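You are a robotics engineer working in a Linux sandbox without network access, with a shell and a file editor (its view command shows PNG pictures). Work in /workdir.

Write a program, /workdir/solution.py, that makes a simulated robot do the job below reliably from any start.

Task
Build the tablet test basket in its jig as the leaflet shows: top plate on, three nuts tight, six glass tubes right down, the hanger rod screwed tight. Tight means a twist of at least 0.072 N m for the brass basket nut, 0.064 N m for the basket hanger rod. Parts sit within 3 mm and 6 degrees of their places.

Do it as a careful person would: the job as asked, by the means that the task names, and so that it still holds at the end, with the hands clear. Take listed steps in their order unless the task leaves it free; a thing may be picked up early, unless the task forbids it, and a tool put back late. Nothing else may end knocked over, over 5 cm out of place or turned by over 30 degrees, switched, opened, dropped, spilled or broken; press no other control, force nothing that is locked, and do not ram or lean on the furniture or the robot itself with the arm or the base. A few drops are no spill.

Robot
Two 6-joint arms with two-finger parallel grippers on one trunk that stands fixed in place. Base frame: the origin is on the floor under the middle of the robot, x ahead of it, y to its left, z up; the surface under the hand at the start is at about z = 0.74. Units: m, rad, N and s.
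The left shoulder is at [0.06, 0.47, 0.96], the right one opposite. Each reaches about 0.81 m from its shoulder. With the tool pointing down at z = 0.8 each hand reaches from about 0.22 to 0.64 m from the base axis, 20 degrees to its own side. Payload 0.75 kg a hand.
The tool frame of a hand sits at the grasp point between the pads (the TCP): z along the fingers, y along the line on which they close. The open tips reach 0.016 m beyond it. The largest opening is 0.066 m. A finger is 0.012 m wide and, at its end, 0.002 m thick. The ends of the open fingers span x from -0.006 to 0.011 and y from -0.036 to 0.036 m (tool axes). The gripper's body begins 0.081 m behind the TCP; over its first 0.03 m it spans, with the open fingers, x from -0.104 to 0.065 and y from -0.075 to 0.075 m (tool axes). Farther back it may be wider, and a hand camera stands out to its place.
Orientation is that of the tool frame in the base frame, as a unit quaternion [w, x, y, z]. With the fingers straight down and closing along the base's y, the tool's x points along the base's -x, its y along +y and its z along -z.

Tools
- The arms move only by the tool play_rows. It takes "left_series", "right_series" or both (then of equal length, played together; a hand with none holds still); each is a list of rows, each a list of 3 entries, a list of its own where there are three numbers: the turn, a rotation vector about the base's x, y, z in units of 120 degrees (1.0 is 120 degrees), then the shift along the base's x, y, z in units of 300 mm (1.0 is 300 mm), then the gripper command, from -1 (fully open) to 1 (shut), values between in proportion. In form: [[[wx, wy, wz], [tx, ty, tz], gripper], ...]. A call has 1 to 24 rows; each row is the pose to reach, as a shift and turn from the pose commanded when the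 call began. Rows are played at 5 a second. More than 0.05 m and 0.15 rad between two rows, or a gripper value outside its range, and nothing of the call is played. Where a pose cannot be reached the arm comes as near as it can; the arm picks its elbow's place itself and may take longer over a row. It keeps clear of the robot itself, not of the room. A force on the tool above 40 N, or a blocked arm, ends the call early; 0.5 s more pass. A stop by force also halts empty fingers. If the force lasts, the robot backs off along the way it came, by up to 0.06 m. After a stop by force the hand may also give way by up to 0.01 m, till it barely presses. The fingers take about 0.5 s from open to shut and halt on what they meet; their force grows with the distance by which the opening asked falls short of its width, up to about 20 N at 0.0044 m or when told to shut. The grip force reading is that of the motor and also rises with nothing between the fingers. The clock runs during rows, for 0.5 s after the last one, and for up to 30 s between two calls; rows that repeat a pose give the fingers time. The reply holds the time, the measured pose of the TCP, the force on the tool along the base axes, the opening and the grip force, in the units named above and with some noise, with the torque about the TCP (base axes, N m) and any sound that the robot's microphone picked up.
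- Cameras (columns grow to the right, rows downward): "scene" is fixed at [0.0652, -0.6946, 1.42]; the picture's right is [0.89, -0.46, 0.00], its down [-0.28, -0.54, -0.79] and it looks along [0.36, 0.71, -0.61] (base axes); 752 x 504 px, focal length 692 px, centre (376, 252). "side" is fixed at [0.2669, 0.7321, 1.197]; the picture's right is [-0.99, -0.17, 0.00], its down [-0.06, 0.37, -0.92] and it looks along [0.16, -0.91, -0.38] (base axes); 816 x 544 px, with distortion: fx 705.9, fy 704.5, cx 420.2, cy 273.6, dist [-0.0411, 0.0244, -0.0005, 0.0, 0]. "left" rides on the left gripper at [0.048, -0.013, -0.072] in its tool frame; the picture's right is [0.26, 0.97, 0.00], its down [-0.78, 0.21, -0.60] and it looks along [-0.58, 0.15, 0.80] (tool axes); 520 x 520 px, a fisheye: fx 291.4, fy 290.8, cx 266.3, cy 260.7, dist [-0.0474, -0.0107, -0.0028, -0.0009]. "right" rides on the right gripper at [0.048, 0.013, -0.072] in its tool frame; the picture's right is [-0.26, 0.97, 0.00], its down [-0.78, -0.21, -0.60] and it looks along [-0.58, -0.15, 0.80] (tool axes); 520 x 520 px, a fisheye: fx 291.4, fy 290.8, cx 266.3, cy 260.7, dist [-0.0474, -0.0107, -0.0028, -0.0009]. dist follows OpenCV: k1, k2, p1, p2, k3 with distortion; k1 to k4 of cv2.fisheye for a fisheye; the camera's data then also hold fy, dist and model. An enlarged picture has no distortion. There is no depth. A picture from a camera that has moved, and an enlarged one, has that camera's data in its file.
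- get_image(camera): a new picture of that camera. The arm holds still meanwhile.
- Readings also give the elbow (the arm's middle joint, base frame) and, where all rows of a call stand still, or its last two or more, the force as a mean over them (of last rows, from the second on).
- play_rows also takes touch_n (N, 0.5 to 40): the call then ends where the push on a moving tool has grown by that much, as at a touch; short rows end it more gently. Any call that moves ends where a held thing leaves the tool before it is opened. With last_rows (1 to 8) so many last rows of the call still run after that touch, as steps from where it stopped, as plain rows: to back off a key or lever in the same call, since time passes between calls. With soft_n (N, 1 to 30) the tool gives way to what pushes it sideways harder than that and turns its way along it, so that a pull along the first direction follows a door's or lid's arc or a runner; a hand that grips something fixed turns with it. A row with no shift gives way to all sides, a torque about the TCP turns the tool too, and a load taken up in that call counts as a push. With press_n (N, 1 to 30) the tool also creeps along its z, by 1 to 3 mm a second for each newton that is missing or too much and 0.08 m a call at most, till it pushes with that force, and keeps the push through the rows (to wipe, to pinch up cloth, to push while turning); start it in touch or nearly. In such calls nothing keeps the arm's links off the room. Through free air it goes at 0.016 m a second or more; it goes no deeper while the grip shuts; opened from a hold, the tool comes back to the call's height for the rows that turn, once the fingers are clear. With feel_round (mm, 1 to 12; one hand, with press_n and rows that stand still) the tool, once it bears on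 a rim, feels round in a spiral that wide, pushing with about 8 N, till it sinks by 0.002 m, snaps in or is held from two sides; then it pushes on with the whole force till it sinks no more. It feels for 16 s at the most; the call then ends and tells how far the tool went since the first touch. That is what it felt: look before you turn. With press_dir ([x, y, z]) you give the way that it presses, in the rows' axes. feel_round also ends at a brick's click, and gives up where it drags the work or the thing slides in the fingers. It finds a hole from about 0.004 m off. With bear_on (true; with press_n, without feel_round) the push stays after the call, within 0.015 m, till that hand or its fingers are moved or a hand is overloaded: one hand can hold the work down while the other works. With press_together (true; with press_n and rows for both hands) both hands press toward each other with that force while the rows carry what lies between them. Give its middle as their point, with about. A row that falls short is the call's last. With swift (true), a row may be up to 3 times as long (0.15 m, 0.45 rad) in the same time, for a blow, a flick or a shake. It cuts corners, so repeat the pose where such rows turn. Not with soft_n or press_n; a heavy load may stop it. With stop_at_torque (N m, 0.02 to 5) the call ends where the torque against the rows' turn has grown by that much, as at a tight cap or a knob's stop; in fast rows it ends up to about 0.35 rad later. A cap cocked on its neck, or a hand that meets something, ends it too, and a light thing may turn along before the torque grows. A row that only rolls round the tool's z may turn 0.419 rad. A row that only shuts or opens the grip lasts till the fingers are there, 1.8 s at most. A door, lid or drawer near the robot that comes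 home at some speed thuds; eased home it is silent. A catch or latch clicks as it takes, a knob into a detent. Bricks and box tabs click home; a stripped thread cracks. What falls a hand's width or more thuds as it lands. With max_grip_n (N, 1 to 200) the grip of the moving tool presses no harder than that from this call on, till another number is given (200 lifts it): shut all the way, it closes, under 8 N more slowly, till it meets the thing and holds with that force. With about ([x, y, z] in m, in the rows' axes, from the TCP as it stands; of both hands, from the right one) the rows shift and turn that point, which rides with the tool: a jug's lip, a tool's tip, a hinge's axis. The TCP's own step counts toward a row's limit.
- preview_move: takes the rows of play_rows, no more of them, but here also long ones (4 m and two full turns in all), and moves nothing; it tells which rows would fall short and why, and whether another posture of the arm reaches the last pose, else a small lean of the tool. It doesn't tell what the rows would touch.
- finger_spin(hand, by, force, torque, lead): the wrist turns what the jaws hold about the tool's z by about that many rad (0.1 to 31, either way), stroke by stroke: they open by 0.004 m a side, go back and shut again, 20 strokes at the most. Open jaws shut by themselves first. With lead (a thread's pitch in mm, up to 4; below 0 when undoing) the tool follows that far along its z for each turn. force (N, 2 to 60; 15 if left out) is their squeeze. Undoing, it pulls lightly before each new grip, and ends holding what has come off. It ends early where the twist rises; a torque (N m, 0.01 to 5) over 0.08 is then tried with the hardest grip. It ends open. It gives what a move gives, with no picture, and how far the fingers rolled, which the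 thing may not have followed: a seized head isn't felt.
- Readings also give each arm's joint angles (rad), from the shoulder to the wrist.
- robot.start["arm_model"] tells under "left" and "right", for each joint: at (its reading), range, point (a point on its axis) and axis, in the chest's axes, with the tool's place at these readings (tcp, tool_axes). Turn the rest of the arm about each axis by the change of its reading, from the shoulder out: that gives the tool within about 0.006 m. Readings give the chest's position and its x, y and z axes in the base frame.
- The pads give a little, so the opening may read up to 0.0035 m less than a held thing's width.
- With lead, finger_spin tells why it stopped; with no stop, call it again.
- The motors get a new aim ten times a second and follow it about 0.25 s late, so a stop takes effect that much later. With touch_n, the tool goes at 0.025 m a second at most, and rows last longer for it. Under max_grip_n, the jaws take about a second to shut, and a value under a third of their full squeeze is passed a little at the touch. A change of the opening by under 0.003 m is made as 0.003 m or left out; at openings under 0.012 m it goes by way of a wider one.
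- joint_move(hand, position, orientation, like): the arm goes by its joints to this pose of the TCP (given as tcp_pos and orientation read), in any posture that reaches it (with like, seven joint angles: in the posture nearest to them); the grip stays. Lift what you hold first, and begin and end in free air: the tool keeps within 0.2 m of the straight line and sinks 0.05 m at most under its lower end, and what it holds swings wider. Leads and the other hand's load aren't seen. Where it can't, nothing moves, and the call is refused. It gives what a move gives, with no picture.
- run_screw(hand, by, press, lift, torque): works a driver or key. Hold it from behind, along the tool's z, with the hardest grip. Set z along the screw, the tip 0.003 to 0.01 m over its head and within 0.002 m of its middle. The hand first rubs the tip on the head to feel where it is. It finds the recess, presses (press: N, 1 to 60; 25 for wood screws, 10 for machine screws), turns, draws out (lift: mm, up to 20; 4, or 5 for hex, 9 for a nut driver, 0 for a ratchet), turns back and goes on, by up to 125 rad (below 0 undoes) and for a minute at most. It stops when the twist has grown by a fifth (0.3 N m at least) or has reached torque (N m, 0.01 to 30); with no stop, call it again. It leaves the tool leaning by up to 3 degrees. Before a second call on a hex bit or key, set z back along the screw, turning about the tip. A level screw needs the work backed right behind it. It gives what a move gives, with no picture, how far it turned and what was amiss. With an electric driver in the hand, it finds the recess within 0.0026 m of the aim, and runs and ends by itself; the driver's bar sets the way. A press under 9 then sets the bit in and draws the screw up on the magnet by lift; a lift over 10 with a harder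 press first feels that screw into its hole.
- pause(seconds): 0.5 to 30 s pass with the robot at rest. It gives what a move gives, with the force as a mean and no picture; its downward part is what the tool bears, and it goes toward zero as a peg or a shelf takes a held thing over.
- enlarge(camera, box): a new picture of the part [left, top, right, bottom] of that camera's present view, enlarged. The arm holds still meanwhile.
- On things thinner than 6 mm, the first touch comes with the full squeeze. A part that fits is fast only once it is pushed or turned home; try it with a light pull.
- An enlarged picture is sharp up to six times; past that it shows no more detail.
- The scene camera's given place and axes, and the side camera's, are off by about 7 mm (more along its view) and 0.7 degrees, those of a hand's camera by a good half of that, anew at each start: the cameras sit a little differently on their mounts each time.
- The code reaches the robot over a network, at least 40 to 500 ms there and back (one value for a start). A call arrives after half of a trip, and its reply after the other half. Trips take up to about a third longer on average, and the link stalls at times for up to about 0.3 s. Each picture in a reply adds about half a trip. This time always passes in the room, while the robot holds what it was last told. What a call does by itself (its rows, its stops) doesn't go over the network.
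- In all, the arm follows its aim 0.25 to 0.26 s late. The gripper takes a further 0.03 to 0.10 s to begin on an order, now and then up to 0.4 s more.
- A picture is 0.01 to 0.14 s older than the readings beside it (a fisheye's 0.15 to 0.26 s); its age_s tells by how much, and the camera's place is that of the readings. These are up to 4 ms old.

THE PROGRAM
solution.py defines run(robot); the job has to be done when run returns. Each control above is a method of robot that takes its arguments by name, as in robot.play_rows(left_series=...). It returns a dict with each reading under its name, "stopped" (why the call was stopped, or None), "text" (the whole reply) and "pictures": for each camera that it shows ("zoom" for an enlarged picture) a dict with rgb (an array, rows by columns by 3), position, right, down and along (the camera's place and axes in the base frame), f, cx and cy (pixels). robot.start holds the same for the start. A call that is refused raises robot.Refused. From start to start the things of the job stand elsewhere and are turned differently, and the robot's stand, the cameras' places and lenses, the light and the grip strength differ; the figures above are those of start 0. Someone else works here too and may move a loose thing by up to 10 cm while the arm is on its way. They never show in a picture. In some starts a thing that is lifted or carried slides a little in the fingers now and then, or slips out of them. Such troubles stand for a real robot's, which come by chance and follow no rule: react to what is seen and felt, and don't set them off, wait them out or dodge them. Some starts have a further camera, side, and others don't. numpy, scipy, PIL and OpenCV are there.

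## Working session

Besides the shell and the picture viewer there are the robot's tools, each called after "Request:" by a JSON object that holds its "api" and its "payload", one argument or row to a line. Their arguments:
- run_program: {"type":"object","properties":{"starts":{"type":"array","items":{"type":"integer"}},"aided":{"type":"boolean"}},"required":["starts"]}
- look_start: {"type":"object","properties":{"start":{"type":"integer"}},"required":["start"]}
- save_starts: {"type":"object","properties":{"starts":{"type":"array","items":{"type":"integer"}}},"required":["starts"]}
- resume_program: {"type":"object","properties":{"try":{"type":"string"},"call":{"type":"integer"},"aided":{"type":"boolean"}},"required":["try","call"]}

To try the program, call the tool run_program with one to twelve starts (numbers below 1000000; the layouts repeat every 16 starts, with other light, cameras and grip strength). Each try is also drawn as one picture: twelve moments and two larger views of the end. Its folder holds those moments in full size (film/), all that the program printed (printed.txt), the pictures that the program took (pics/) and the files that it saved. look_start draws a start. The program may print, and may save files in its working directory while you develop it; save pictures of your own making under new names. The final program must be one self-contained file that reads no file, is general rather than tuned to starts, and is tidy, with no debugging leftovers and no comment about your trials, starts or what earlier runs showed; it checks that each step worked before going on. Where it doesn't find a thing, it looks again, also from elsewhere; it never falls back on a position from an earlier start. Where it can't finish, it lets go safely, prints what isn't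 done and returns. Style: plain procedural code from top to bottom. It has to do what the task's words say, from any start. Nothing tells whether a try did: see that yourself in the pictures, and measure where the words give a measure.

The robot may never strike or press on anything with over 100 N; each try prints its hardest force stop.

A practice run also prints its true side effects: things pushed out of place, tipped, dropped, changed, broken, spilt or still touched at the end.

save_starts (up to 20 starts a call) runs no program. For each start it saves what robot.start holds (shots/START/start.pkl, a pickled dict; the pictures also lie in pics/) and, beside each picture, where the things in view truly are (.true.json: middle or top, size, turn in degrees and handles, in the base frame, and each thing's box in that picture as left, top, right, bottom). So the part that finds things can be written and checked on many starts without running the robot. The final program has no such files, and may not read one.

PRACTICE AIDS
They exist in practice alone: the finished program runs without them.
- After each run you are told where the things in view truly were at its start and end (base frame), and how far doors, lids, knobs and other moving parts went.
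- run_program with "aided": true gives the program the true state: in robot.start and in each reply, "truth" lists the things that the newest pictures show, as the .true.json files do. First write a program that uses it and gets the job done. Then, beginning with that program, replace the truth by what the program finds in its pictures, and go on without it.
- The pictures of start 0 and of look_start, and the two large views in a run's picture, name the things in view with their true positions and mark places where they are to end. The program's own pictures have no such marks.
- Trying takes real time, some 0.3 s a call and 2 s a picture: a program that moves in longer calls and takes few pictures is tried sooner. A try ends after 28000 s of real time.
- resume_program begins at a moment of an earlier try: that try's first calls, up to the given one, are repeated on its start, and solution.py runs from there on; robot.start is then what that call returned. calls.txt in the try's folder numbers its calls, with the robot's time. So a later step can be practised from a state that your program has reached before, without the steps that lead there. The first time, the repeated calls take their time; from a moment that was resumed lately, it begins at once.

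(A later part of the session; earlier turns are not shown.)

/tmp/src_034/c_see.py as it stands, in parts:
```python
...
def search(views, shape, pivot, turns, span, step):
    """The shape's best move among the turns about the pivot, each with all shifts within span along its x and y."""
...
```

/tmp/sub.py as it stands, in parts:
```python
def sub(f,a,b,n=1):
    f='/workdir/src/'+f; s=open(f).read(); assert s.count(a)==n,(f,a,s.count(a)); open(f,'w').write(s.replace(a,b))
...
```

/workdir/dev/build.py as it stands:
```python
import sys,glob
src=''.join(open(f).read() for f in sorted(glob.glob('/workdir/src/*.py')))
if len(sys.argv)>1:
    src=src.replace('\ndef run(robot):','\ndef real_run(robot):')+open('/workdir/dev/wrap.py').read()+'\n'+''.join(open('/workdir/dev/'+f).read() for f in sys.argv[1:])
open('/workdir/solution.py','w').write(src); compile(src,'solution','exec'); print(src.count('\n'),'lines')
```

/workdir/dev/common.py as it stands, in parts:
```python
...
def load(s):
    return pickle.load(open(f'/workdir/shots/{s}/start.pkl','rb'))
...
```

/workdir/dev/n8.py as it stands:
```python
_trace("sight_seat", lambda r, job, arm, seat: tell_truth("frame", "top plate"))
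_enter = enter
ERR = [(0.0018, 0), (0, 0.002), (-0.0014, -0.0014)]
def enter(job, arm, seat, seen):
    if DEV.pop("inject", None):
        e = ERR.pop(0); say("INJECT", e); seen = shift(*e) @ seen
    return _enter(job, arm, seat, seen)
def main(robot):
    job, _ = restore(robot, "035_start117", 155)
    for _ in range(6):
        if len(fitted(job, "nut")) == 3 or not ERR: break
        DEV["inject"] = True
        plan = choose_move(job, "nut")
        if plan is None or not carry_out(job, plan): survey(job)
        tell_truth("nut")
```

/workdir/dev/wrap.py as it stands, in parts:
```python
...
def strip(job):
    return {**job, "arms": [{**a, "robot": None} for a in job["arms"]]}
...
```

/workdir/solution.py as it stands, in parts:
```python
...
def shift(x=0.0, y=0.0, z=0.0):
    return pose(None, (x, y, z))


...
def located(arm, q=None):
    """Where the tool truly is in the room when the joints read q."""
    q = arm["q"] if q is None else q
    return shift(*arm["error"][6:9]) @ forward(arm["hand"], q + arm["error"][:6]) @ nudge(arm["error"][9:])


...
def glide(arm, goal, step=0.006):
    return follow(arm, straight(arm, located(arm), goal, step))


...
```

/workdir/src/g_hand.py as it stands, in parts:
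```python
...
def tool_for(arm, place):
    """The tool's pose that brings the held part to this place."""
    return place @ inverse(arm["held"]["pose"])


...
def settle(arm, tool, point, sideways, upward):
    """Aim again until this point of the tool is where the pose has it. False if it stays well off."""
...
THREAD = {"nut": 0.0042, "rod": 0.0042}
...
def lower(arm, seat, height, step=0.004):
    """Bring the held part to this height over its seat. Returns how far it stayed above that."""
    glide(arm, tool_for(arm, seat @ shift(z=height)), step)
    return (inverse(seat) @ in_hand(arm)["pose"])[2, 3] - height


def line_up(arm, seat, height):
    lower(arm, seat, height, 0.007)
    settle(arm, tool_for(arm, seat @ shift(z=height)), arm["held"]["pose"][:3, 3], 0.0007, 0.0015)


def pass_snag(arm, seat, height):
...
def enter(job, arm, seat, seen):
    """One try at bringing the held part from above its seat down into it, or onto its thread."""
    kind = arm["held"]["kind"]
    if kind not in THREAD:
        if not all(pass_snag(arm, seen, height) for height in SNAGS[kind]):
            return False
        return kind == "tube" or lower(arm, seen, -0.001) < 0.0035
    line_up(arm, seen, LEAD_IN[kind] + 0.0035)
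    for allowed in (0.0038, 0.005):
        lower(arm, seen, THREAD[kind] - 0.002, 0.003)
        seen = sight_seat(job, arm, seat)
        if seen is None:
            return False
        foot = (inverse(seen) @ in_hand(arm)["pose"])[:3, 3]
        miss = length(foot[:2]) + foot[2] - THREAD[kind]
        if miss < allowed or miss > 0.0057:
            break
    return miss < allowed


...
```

```bash
cd /workdir/dev; cat > z9.py <<'E'
import pickle,numpy as np
for run,a,b in (('035_start117',171,180),('036_start117',169,177),('037_start117',171,186)):
    log=pickle.load(open(f'/workdir/runs/{run}/log.pkl','rb'))[0]
    print(run)
    for l in log:
        if a<=l[0]<=b and l[1] in('play_rows','pause','enlarge'):
            r=l[3]; T=r.get('truth') or []
            print(l[0],l[1][:4],r.get('left_tcp_pos'),r.get('left_wrist_force'),[(t['name'].split()[-1],t['centre'],t['tilt']) for t in T if t['centre'][2]>0.785 and t['name'].split()[-1] in('frame','plate','nut')], r.get('stopped') or '')
E
python3 z9.py
```

```text
035_start117
171 enla None None [('plate', [0.392, 0.08, 0.83], 0), ('nut', [0.434, 0.08, 0.843], 1), ('frame', [0.392, 0.08, 0.788], 0)] 
172 play [0.4417, 0.0885, 0.8534] [-3.7, 2.8, -3.2] [('plate', [0.392, 0.08, 0.831], 0), ('nut', [0.433, 0.081, 0.836], 0), ('frame', [0.392, 0.08, 0.789], 0)] 
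173 play [0.4419, 0.0883, 0.853] [6.5, -5.4, 3.9] [('plate', [0.392, 0.08, 0.83], 0), ('nut', [0.433, 0.081, 0.835], 0), ('frame', [0.392, 0.08, 0.788], 0)] 
174 play [0.4417, 0.0883, 0.8533] [-0.6, 0.8, -0.9] [('plate', [0.392, 0.08, 0.83], 0), ('nut', [0.433, 0.081, 0.835], 1), ('frame', [0.392, 0.08, 0.788], 0)] 
175 play [0.442, 0.0884, 0.8559] [0.5, -0.3, -1.9] [('plate', [0.392, 0.08, 0.83], 0), ('nut', [0.433, 0.081, 0.838], 1), ('frame', [0.392, 0.08, 0.788], 0)] 
176 play [0.4423, 0.088, 0.8531] [-4.7, 4.9, -0.7] [('plate', [0.392, 0.08, 0.83], 0), ('nut', [0.433, 0.08, 0.835], 0), ('frame', [0.392, 0.08, 0.788], 0)] 
177 paus [0.4424, 0.0879, 0.8534] [-5.1, 4.5, -0.6] [('plate', [0.392, 0.08, 0.83], 0), ('nut', [0.433, 0.08, 0.835], 0), ('frame', [0.392, 0.08, 0.788], 0)] 
178 enla None None [('plate', [0.392, 0.08, 0.83], 0), ('nut', [0.433, 0.08, 0.836], 0), ('frame', [0.392, 0.08, 0.788], 0)] 
179 enla None None [('plate', [0.392, 0.08, 0.83], 0), ('nut', [0.433, 0.08, 0.836], 0), ('frame', [0.392, 0.08, 0.788], 0)] 
180 play [0.443, 0.0883, 0.8535] [-1.2, 0.3, 0.2] [('plate', [0.392, 0.08, 0.83], 0), ('nut', [0.433, 0.08, 0.835], 0), ('frame', [0.392, 0.08, 0.788], 0)] 
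036_start117
169 enla None None [('plate', [0.392, 0.08, 0.83], 0), ('nut', [0.432, 0.081, 0.843], 1), ('frame', [0.392, 0.08, 0.788], 0)] 
170 play [0.4424, 0.0884, 0.8517] [-1.0, 1.0, -2.6] [('plate', [0.393, 0.08, 0.83], 0), ('nut', [0.434, 0.08, 0.835], 0), ('frame', [0.393, 0.08, 0.788], 0)] 
171 play [0.4425, 0.0881, 0.8525] [3.9, -4.1, -0.2] [('plate', [0.393, 0.08, 0.83], 0), ('nut', [0.434, 0.08, 0.836], 0), ('frame', [0.393, 0.08, 0.788], 0)] 
172 play [0.4436, 0.0883, 0.8548] [-1.1, 1.2, -1.3] [('plate', [0.393, 0.08, 0.83], 0), ('nut', [0.435, 0.08, 0.839], 0), ('frame', [0.393, 0.08, 0.788], 0)] 
173 play [0.4426, 0.0881, 0.8516] [-2.3, 3.0, 0.1] [('plate', [0.393, 0.08, 0.83], 0), ('nut', [0.434, 0.08, 0.835], 0), ('frame', [0.393, 0.08, 0.788], 0)] 
174 paus [0.4426, 0.088, 0.8518] [-3.9, 2.8, -1.2] [('plate', [0.393, 0.08, 0.83], 0), ('nut', [0.434, 0.08, 0.835], 0), ('frame', [0.393, 0.08, 0.788], 0)] 
175 enla None None [('plate', [0.393, 0.08, 0.83], 0), ('nut', [0.434, 0.08, 0.835], 0), ('frame', [0.393, 0.08, 0.788], 0)] 
176 enla None None [('plate', [0.393, 0.08, 0.83], 0), ('nut', [0.434, 0.08, 0.835], 0), ('frame', [0.393, 0.08, 0.788], 0)] 
177 play [0.4431, 0.0884, 0.8517] [-1.9, 1.8, -0.1] [('plate', [0.393, 0.08, 0.83], 0), ('nut', [0.433, 0.08, 0.835], 0), ('frame', [0.393, 0.08, 0.788], 0)] 
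037_start117
171 play [0.446, 0.0875, 0.8572] [-3.8, 2.9, -0.4] [('plate', [0.392, 0.08, 0.83], 0), ('nut', [0.437, 0.08, 0.838], 1), ('frame', [0.392, 0.08, 0.788], 0)] 
172 play [0.4469, 0.0868, 0.8546] [4.0, -3.7, 6.8] [('plate', [0.392, 0.08, 0.83], 0), ('nut', [0.437, 0.08, 0.836], 8), ('frame', [0.392, 0.08, 0.788], 0)] 
173 paus [0.4472, 0.0865, 0.8545] [5.3, -5.2, 5.6] [('plate', [0.392, 0.08, 0.83], 0), ('nut', [0.437, 0.079, 0.836], 8), ('frame', [0.392, 0.08, 0.788], 0)] 
174 enla None None [('plate', [0.392, 0.08, 0.83], 0), ('nut', [0.438, 0.079, 0.836], 8), ('frame', [0.392, 0.08, 0.788], 0)] 
175 enla None None [('plate', [0.392, 0.08, 0.83], 0), ('nut', [0.438, 0.079, 0.836], 8), ('frame', [0.392, 0.08, 0.788], 0)] 
176 play [0.4405, 0.0894, 0.8529] [1.5, -1.7, -3.1] [('plate', [0.391, 0.08, 0.831], 1), ('nut', [0.433, 0.081, 0.836], 1), ('frame', [0.392, 0.08, 0.789], 1)] 
177 paus [0.4406, 0.0894, 0.8531] [1.2, -1.6, -2.3] [('plate', [0.391, 0.08, 0.83], 0), ('nut', [0.433, 0.081, 0.836], 1), ('frame', [0.392, 0.08, 0.788], 0)] 
178 enla None None [('plate', [0.391, 0.08, 0.83], 0), ('nut', [0.433, 0.081, 0.837], 1), ('frame', [0.392, 0.08, 0.788], 0)] 
179 enla None None [('plate', [0.391, 0.08, 0.83], 0), ('nut', [0.433, 0.081, 0.837], 1), ('frame', [0.392, 0.08, 0.788], 0)] 
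180 play [0.441, 0.0874, 0.8576] [-2.0, 2.2, -0.9] [('plate', [0.391, 0.08, 0.83], 0), ('nut', [0.433, 0.079, 0.84], 1), ('frame', [0.392, 0.08, 0.788], 0)] 
181 play [0.4407, 0.0884, 0.8521] [-2.8, 4.3, -1.8] [('plate', [0.391, 0.08, 0.83], 0), ('nut', [0.432, 0.08, 0.835], 0), ('frame', [0.391, 0.08, 0.788], 0)] 
182 paus [0.4407, 0.0883, 0.8522] [-3.4, 3.4, -2.2] [('plate', [0.391, 0.08, 0.83], 0), ('nut', [0.432, 0.08, 0.835], 0), ('frame', [0.391, 0.08, 0.788], 0)] 
183 enla None None [('plate', [0.391, 0.079, 0.83], 0), ('nut', [0.432, 0.08, 0.835], 0), ('frame', [0.391, 0.08, 0.788], 0)] 
184 enla None None [('plate', [0.391, 0.079, 0.83], 0), ('nut', [0.432, 0.08, 0.835], 0), ('frame', [0.392, 0.08, 0.788], 0)] 
185 play [0.4418, 0.0878, 0.8526] [-3.2, 3.3, -0.6] [('plate', [0.392, 0.079, 0.83], 0), ('nut', [0.433, 0.079, 0.835], 0), ('frame', [0.392, 0.08, 0.788], 0)] 
186 paus [0.4417, 0.0878, 0.8526] [-2.6, 3.5, -1.7] [('plate', [0.392, 0.079, 0.83], 0), ('nut', [0.433, 0.079, 0.835], 0), ('frame', [0.392, 0.08, 0.788], 0)] 
```

```bash
cd /workdir/dev; python3 - <<'E'
import re,glob,numpy as np
np.set_printoptions(precision=1,suppress=True)
Z=[]
for f in sorted(glob.glob('/workdir/runs/0[23]*/dev.txt')):
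    if f.split('/')[3]<'022': continue
    L=open(f).read().split('\n')
    for i,l in enumerate(L):
        m=re.search(r'lower (9\.5|9\.2) .*?(left|right) \[(.*?)\] w .* F \[(.*?)\]',l)
        if m:
            p=np.array([float(x) for x in m.group(3).split()]); Z.append(p[2]-float(m.group(1)))
            if Z[-1]<-2: print(f.split('/')[3],m.group(1),p[:3],'F',m.group(4),'|',L[i+1].split(']',1)[1].strip()[:50], '| calls',int(L[i+1][1:].split()[0])-int(l[1:].split()[0]))
print(len(Z),np.percentile(Z,[0,5,25,50,75,95,100]))
E
```

```text
022_start0 9.2 [-0.8  0.9  5.7] F -1.3  1.9 -1.8 | settle True [ 0.59 -0.63 -0.29] | calls 2
022_start1 9.2 [0.2 0.3 7. ] F  3.2 -3.1 -0.2 | settle True [-0.14 -0.06 -1.71] | calls 1
022_start10 9.2 [-0.9 -1.4  6.3] F -2.6  1.9 -2.8 | settle True [ 0.02 -0.12 -1.16] | calls 1
022_start14 9.2 [-0.6 -0.7  5.9] F  5.7 -4.9  1.  | settle True [ 0.13  0.19 -2.24] | calls 2
022_start2 9.2 [-0.8  0.5  5.9] F -0.1  0.7 -2.3 | settle True [-0.21  0.59 -1.48] | calls 1
024_start13 9.2 [ 1.  -0.6  5.3] F  5.1 -6.7  0.  | settle True [ 0.74 -0.52  0.69] | calls 3
026_start38 9.2 [-0.6  0.5  6.5] F  1.4 -0.7 -0.5 | settle True [-0.52  0.54 -2.16] | calls 2
026_start39 9.5 [0.5 0.5 4.3] F  3.2 -6.   1.7 | settle True [ 0.53  0.2  -0.21] | calls 2
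026_start42 9.5 [ 1.5 -0.4  6.4] F  3.  -1.4 -1.8 | settle True [-0.53  0.24 -1.96] | calls 2
026_start48 9.2 [-0.6  0.2  5.3] F -1.9  2.  -5.6 | settle True [-0.2   0.49 -1.8 ] | calls 2
027_start51 9.5 [-0.8  0.5  5.8] F  0.2  1.  -2.6 | settle True [ 0.31 -0.15 -0.76] | calls 2
027_start51 9.5 [0.1 0.1 7.5] F  4.8 -3.2 -0.5 | settle True [ 0.44 -0.18 -0.64] | calls 2
027_start62 9.5 [-0.1 -1.5  7.3] F  1.6 -3.8  0.1 | settle False [-1.58  0.81 -1.77] | calls 3
028_start68 9.5 [-0.5  0.3  6.8] F  0.9 -2.1 -0.2 | settle True [ 0.57  0.68 -0.38] | calls 2
028_start68 9.5 [-1.2  0.5  5.6] F -0.8  1.7 -3.7 | settle True [-0.38  0.38 -0.99] | calls 1
028_start71 9.5 [-2.2  0.5  5.2] F -3.2  3.7 -2.6 | settle True [-0.    0.19  1.03] | calls 1
028_start78 9.5 [0.2 0.2 4.6] F  5.5 -6.8  0.3 | settle True [ 0.08 -1.08  0.9 ] | calls 3
030_start69 9.2 [-0.6 -1.2  6.5] F -1.4  1.  -2.1 | settle True [-0.05  0.42 -1.  ] | calls 2
030_start76 9.2 [ 1.6 -0.1  5. ] F  5.2 -4.8  1.1 | settle True [ 0.21  0.42 -1.51] | calls 3
032_start105 9.2 [-1.4  0.2  6.6] F -4.1  4.  -3.1 | settle True [ 0.27 -0.35  0.93] | calls 1
032_start110 9.5 [0.2 1.4 7.2] F  2.5 -2.4 -0.8 | settle True [ 0.62 -0.18  0.02] | calls 1
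032_start110 9.5 [-0.2 -0.1  6. ] F  7.3 -5.4  1.9 | settle True [0.38 0.18 1.86] | calls 2
032_start87 9.5 [-0.8  0.6  6.3] F  0.2 -0.9 -1.1 | settle True [-0.24 -0.72 -0.8 ] | calls 1
035_start117 9.5 [-1.5  0.2  6.2] F -3.7  2.8 -3.2 | settle True [-0.6   0.94 -0.71] | calls 3
036_start117 9.5 [-1.3 -0.4  5.5] F -1.   1.  -2.6 | settle True [ 0.11  0.32 -0.79] | calls 2
304 [-5.2 -3.  -0.6  0.5  1.4  2.8  6. ]
```

```bash
cd /workdir/dev; python3 - <<'E'
exec(open('/tmp/sub.py').read())
sub('g_hand.py','''def line_up(arm, seat, height):
    lower(arm, seat, height, 0.007)
    settle(arm, tool_for(arm, seat @ shift(z=height)), arm["held"]["pose"][:3, 3], 0.0007, 0.0015)
''','''def line_up(arm, seat, height):
    """Hold the part right over its seat. One that has already sunk onto its thread is not pulled off again."""
    if lower(arm, seat, height, 0.007) > -0.0025 or arm["held"]["kind"] not in THREAD:
        settle(arm, tool_for(arm, seat @ shift(z=height)), arm["held"]["pose"][:3, 3], 0.0007, 0.0015)
''')
sub('g_hand.py','''        if miss < allowed or miss > 0.0057:
            break
    return miss < allowed
''','''        if miss < allowed:
            return True
        if miss > 0.0057:
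            break
    glide(arm, shift(z=0.006) @ located(arm))
    return False
''')
E
sed -n 178,224p ../src/g_hand.py; python3 build.py tr.py n8.py; sed -i 's/^ERR = .*/ERR = [(0.0035, 0), (0, -0.004), (0.0, 0.0)]/' ../solution.py
```

```text
def line_up(arm, seat, height):
    """Hold the part right over its seat. One that has already sunk onto its thread is not pulled off again."""
    if lower(arm, seat, height, 0.007) > -0.0025 or arm["held"]["kind"] not in THREAD:
        settle(arm, tool_for(arm, seat @ shift(z=height)), arm["held"]["pose"][:3, 3], 0.0007, 0.0015)


def pass_snag(arm, seat, height):
    """Lower the held part past an edge at this height. If it lands on the edge, lift it and swing its foot aside."""
    for attempt in range(4):
        pivot = shift(z=height + 0.06)
        aimed = seat @ pivot @ pose(rot(0.015 * (attempt > 0) * rot_z(2.1 * attempt)[:, 0])) @ inverse(pivot)
        line_up(arm, aimed, height + 0.004)
        if lower(arm, aimed, height - 0.005) < 0.0025:
            return True
    return False


def through_hole(job, seat):
    """A tube's seat, leaning so that it passes through the middle of the plate's hole."""
    holes = apply(job["basket"][1]["pose"], [[*socket, PLATE_TOP / 2] for socket in SOCKETS]) - seat[:3, 3]
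    return pose(swing(UP, min(holes, key=length)) @ seat[:3, :3], seat[:3, 3])


def enter(job, arm, seat, seen):
    """One try at bringing the held part from above its seat down into it, or onto its thread."""
    kind = arm["held"]["kind"]
    if kind not in THREAD:
        if not all(pass_snag(arm, seen, height) for height in SNAGS[kind]):
            return False
        return kind == "tube" or lower(arm, seen, -0.001) < 0.0035
    line_up(arm, seen, LEAD_IN[kind] + 0.0035)
    for allowed in (0.0038, 0.005):
        lower(arm, seen, THREAD[kind] - 0.002, 0.003)
        seen = sight_seat(job, arm, seat)
        if seen is None:
            return False
        foot = (inverse(seen) @ in_hand(arm)["pose"])[:3, 3]
        miss = length(foot[:2]) + foot[2] - THREAD[kind]
        if miss < allowed:
            return True
        if miss > 0.0057:
            break
    glide(arm, shift(z=0.006) @ located(arm))
    return False


def insert(job, plan):
1995 lines
```

Request:
{"api": "resume_program", "payload": {
  "try": "035_start117",
  "call": 155,
  "aided": true
}}

```text
start 117: the program ran to its end; ended at 388 s after 92 calls; force stops 0; side effects: none; picture: runs/038_start117/film.png
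truly, at the start (base frame, m): basket top plate middle [0.293, 0.216, 0.752], turned 9.0 degrees; glass basket tube middle [0.277, -0.105, 0.787], turned -83.0 degrees; glass basket tube middle [0.283, -0.157, 0.787], turned -83.0 degrees; glass basket tube middle [0.289, -0.209, 0.787], turned -83.0 degrees; glass basket tube middle [0.484, 0.064, 0.779], turned -36.0 degrees; glass basket tube middle [0.471, -0.144, 0.779], turned 156.0 degrees; glass basket tube middle [0.348, -0.202, 0.787], turned -83.0 degrees; brass basket nut middle [0.452, 0.418, 0.746], turned -151.0 degrees; brass basket nut middle [0.388, 0.299, 0.746], turned 9.0 degrees; brass basket nut middle [0.284, 0.11, 0.746], turned 99.0 degrees; basket hanger rod middle [0.461, 0.193, 0.79], turned 88.0 degrees; tube draining board middle [0.313, -0.154, 0.751], turned -83.0 degrees; basket frame middle [0.392, 0.08, 0.788], turned -90.0 degrees; hanger stand middle [0.461, 0.193, 0.753], turned -92.0 degrees; basket leaflet middle [0.633, -0.025, 0.873], turned -88.0 degrees; red hose plug middle [0.318, 0.555, 0.747], turned 180.0 degrees
truly, at the end (base frame, m): basket top plate middle [0.391, 0.08, 0.83], turned 30.0 degrees; glass basket tube middle [0.277, -0.105, 0.787], turned -83.0 degrees; glass basket tube middle [0.283, -0.157, 0.787], turned -83.0 degrees; glass basket tube middle [0.289, -0.209, 0.787], turned -83.0 degrees; glass basket tube middle [0.484, 0.064, 0.779], turned -36.0 degrees; glass basket tube middle [0.471, -0.144, 0.779], turned 156.0 degrees; glass basket tube middle [0.348, -0.202, 0.787], turned -83.0 degrees; brass basket nut middle [0.433, 0.08, 0.835], turned 175.0 degrees; brass basket nut middle [0.371, 0.115, 0.835], turned -6.0 degrees; brass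 basket nut middle [0.372, 0.044, 0.835], turned 87.0 degrees; basket hanger rod middle [0.461, 0.193, 0.79], turned 88.0 degrees; basket frame middle [0.392, 0.08, 0.788], turned -90.0 degrees; hanger stand middle [0.461, 0.193, 0.753], turned -92.0 degrees; tube draining board middle [0.313, -0.154, 0.751], turned -83.0 degrees; basket leaflet middle [0.633, -0.025, 0.873], turned -88.0 degrees
```

```bash
cd /workdir; grep -v "held True" runs/038_start117/dev.txt | grep -v "find_again\|fetch\|SAVED" | cut -c1-190
```

```text
[155 0s cpu0] restored left [-0.41 -0.23  0.41 -0.04 -0.18 -0.4 ]
[155 0s cpu0] restored right [ 2.42 -8.23  3.96 -1.42 -1.56  0.55]
[155 0s cpu2] PLAN nut left final tilt 0 cost 0.9 from [468. 416. 747.] to [449.  78. 824.] grip 5
[161 263s cpu2]     settle True [ 1.13 -0.07  0.94]
[169 275s cpu3]     seat (array([ 0.11, -0.36, -0.64,  0.03,  0.05,  0.02]), 'part', array([-2.37, -0.62, 13.9 , -0.13, -0.1 ,  0.05])) ['0.65']
[169 275s cpu3]    truth [('plate', [0.392, 0.08, 0.83], 30.0, 0, {}), ('frame', [0.392, 0.08, 0.788], -90.0, 0, {})]
[169 275s cpu3] INJECT (0.0035, 0)
[170 278s cpu3]     lower 9.5  left [-0.36  0.06  8.88  0.1  -0.04  0.14] w 14.1 g 25.9 F [ 3.  -3.8  0.3] M [0.12 0.1  0.01]
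[170 278s cpu3]     settle True [-0.23  0.28 -0.62]
[171 280s cpu3]     lower 2.2 [([0.437, 0.08, 0.837], 174.0, 4)] left [ 0.21  0.15  7.54 -0.04 -0.32 -0.11] w 14.1 g 26.4 F [-4.7  4.1  2.9] M [-0.03 -0.06  0.03]
[174 281s cpu3]     seat (array([ 0.28,  0.01, -0.08,  0.05,  0.02,  0.07]), 'part', array([ 2.45,  2.23,  7.11,  0.47,  3.02, -0.15])) ['0.64']
[174 281s cpu3]    truth [('plate', [0.392, 0.08, 0.83], 30.0, 0, {}), ('frame', [0.392, 0.08, 0.788], -90.0, 0, {})]
[175 284s cpu3]   enter False [([0.436, 0.08, 0.84], 174.0, 4)]
[176 286s cpu3]     lower 14.0  left [-1.3  -0.45  5.95  0.06  0.63 -0.15] w 14.1 g 25.8 F [ 6.2 -6.4 -0.5] M [0.12 0.14 0.01]
[179 287s cpu3]     seat (array([-1.3 , -1.12,  0.4 ,  0.28, -0.74, -0.19]), 'part', array([-0.03,  0.49,  4.42, -0.33,  0.62,  0.07])) ['0.61']
[179 287s cpu3]    truth [('plate', [0.39, 0.08, 0.831], 30.0, 0, {}), ('frame', [0.391, 0.08, 0.789], -90.0, 0, {})]
[180 290s cpu3]     lower 9.5  left [-0.51  0.31  5.16 -0.04  0.36  0.11] w 14.1 g 25.4 F [ 4.7 -5.1 -1.9] M [0.15 0.02 0.  ]
[181 292s cpu3]     lower 2.2  left [ 0.88  0.9   4.28  0.03 -0.34 -0.03] w 14.1 g 26.2 F [-0.6  0.8 -2.1] M [-0.15 -0.09 -0.03]
[184 293s cpu4]     seat (array([-0.7 , -0.87,  0.39,  0.33, -0.57, -0.27]), 'part', array([ 0.21,  0.62,  4.34,  0.03, -0.04,  0.04])) ['0.64']
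[184 293s cpu4]    truth [('plate', [0.391, 0.08, 0.83], 30.0, 0, {}), ('frame', [0.391, 0.08, 0.788], -90.0, 0, {})]
[184 293s cpu4]   enter True [([0.432, 0.08, 0.835], 175.0, 0)]
[189 300s cpu4]   inspect [ 0.41  0.73  0.38 -0.09  0.15  0.  ] ['0.59', '0.66', '0.60'] [([0.432, 0.08, 0.835], 175.0, 0)]
[189 300s cpu4] move_one True
[189 300s cpu4]    truth [('nut', [0.432, 0.08, 0.835], 175.0, 0, {}), ('nut', [0.388, 0.299, 0.746], 9.0, 0, {}), ('nut', [0.284, 0.11, 0.746], 99.0, 0, {})]
[189 300s cpu5] PLAN nut left final tilt 0 cost 0.9 from [405. 296. 747.] to [388. 113. 824.] grip 5
[194 312s cpu5]     settle True [ 0.92 -0.07  1.1 ]
[202 324s cpu6]     seat (array([-0.65, -0.57, -1.8 ,  0.22, -0.3 , -0.07]), 'part', array([-0.58,  0.25, 16.95, -0.07,  0.55,  0.04])) ['0.54']
[202 324s cpu6]    truth [('plate', [0.391, 0.08, 0.83], 30.0, 0, {}), ('frame', [0.391, 0.08, 0.788], -90.0, 0, {})]
[202 324s cpu6] INJECT (0, -0.004)
[203 327s cpu6]     lower 9.5  left [-0.44 -0.31 10.84 -0.04  0.    0.15] w 14.1 g 26.1 F [-1.9  2.2 -0.3] M [-0.06 -0.05 -0.03]
[203 327s cpu6]     settle True [-0.53 -0.14  1.33]
[204 329s cpu6]     lower 2.2 [([0.371, 0.11, 0.837], -7.0, 3)] left [ 1.28 -1.19  8.12 -0.29 -0.33 -0.2 ] w 14.1 g 25.8 F [-4.4  3.5  2.8] M [-0.02 -0.04  0.01]
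[207 330s cpu6]     seat (array([-0.45, -0.62, -0.94,  0.21, -0.34, -0.04]), 'part', array([ 2.03, -4.79,  7.95,  0.92,  1.84, -0.24])) ['0.53']
[207 330s cpu6]    truth [('plate', [0.391, 0.08, 0.83], 30.0, 0, {}), ('frame', [0.391, 0.08, 0.788], -90.0, 0, {})]
[208 333s cpu6]   enter False [([0.372, 0.109, 0.842], -7.0, 3)]
[209 335s cpu6]     lower 14.0  left [-0.39 -0.3  12.98  0.11  0.24 -0.13] w 14.1 g 26.0 F [ 0.8 -1.7 -0.6] M [0.12 0.02 0.01]
[212 336s cpu6]     seat (array([-0.89, -0.4 , -0.51,  0.06, -0.39, -0.03]), 'part', array([-0.3 , -0.6 , 11.79,  0.39,  0.54, -0.17])) ['0.49']
[212 336s cpu6]    truth [('plate', [0.391, 0.08, 0.83], 30.0, 0, {}), ('frame', [0.391, 0.08, 0.788], -90.0, 0, {})]
[213 339s cpu6]     lower 9.5  left [0.05 0.68 7.7  0.13 0.1  0.  ] w 14.1 g 26.2 F [ 1.  -1.5 -2.5] M [-0.05  0.01  0.  ]
[214 341s cpu6]     settle True [0.45 0.15 0.06]
[215 343s cpu6]     lower 2.2 [([0.371, 0.116, 0.835], -6.0, 0)] left [ 0.14  0.36  5.78 -0.13 -0.22  0.22] w 14.1 g 26.2 F [-3.5  2.  -2.1] M [0.   0.   0.01]
[218 344s cpu7]     seat (array([-0.44, -0.7 , -0.64,  0.36, -0.4 , -0.05]), 'part', array([-0.07,  0.5 ,  5.92, -0.49, -0.17,  0.23])) ['0.68']
[218 344s cpu7]    truth [('plate', [0.391, 0.08, 0.83], 30.0, 0, {}), ('frame', [0.392, 0.08, 0.788], -90.0, 0, {})]
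[218 344s cpu7]   enter True [([0.371, 0.115, 0.835], -6.0, 0)]
[223 350s cpu7]   inspect [0.3  0.49 0.1  0.44 0.06 0.  ] ['0.59', '0.60', '0.61'] [([0.371, 0.115, 0.835], -6.0, 0)]
[223 350s cpu7] move_one True
[223 350s cpu7]    truth [('nut', [0.433, 0.08, 0.835], 175.0, 0, {}), ('nut', [0.371, 0.115, 0.835], -6.0, 0, {}), ('nut', [0.284, 0.11, 0.746], 99.0, 0, {})]
[223 350s cpu7] PLAN nut left final tilt 0 cost 0.9 from [300. 107. 747.] to [388.  42. 824.] grip 5
[228 361s cpu7]     settle True [ 0.36 -0.44  0.14]
[236 372s cpu8]     seat (array([-0.19, -0.66, -1.05,  0.08, -0.29, -0.17]), 'part', array([-1.07,  1.64, 13.73,  0.07,  0.53,  0.22])) ['0.64']
[236 372s cpu8]    truth [('plate', [0.391, 0.08, 0.83], 30.0, 0, {}), ('frame', [0.392, 0.08, 0.788], -90.0, 0, {})]
[236 372s cpu8] INJECT (0.0, 0.0)
[237 376s cpu8]     lower 9.5  left [ 0.09  1.26  9.3   0.02 -0.05  0.01] w 14.1 g 26.1 F [ 1.5 -1.   0.7] M [0.05 0.09 0.  ]
[238 377s cpu8]     settle True [ 0.19  0.11 -0.4 ]
[239 379s cpu8]     lower 2.2 [([0.372, 0.044, 0.835], 87.0, 0)] left [ 0.52  0.27  6.33 -0.03 -0.27 -0.15] w 14.1 g 25.8 F [-4.8  7.1 -3. ] M [-0.15 -0.01 -0.03]
[242 380s cpu8]     seat (array([-0.12, -0.93, -0.64,  0.11, -0.26, -0.2 ]), 'part', array([ 0.71, -0.02,  6.37, -0.13, -0.35, -0.11])) ['0.64']
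[242 380s cpu8]    truth [('plate', [0.391, 0.08, 0.83], 30.0, 0, {}), ('frame', [0.392, 0.08, 0.788], -90.0, 0, {})]
[242 380s cpu8]   enter True [([0.372, 0.044, 0.836], 87.0, 0)]
[247 387s cpu8]   inspect [ 0.48  0.27  0.72 -0.15  0.32 -0.  ] ['0.65', '0.73', '0.73'] [([0.372, 0.044, 0.835], 87.0, 0)]
[247 387s cpu8] move_one True
[247 387s cpu8]    truth [('nut', [0.433, 0.08, 0.835], 175.0, 0, {}), ('nut', [0.371, 0.115, 0.835], -6.0, 0, {}), ('nut', [0.372, 0.044, 0.835], 87.0, 0, {})]
[247 387s cpu8] END rss 134 MB
```

```bash
cd /workdir/dev; python3 build.py; cp ../solution.py final_039.py; rm -rf /tmp/src_039; cp -r ../src /tmp/src_039; diff final_034.py final_039.py; awk 'length>120' ../solution.py | wc -l; python3 -m pyflakes ../solution.py 2>&1 | head
```

```text
1849 lines
1582,1583c1582,1584
<     lower(arm, seat, height, 0.007)
<     settle(arm, tool_for(arm, seat @ shift(z=height)), arm["held"]["pose"][:3, 3], 0.0007, 0.0015)
---
>     """Hold the part right over its seat. One that has already sunk onto its thread is not pulled off again."""
>     if lower(arm, seat, height, 0.007) > -0.0025 or arm["held"]["kind"] not in THREAD:
>         settle(arm, tool_for(arm, seat @ shift(z=height)), arm["held"]["pose"][:3, 3], 0.0007, 0.0015)
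1611,1616c1612,1624
<     lower(arm, seen, THREAD[kind] - 0.002, 0.003)
<     seen = sight_seat(job, arm, seat)
<     if seen is None:
<         return False
<     foot = (inverse(seen) @ in_hand(arm)["pose"])[:3, 3]
<     return length(foot[:2]) + foot[2] < THREAD[kind] + 0.0038
---
>     for allowed in (0.0038, 0.005):
>         lower(arm, seen, THREAD[kind] - 0.002, 0.003)
>         seen = sight_seat(job, arm, seat)
>         if seen is None:
>             return False
>         foot = (inverse(seen) @ in_hand(arm)["pose"])[:3, 3]
>         miss = length(foot[:2]) + foot[2] - THREAD[kind]
>         if miss < allowed:
>             return True
>         if miss > 0.0057:
>             break
>     glide(arm, shift(z=0.006) @ located(arm))
>     return False
0
python3.13: No module named pyflakes
```

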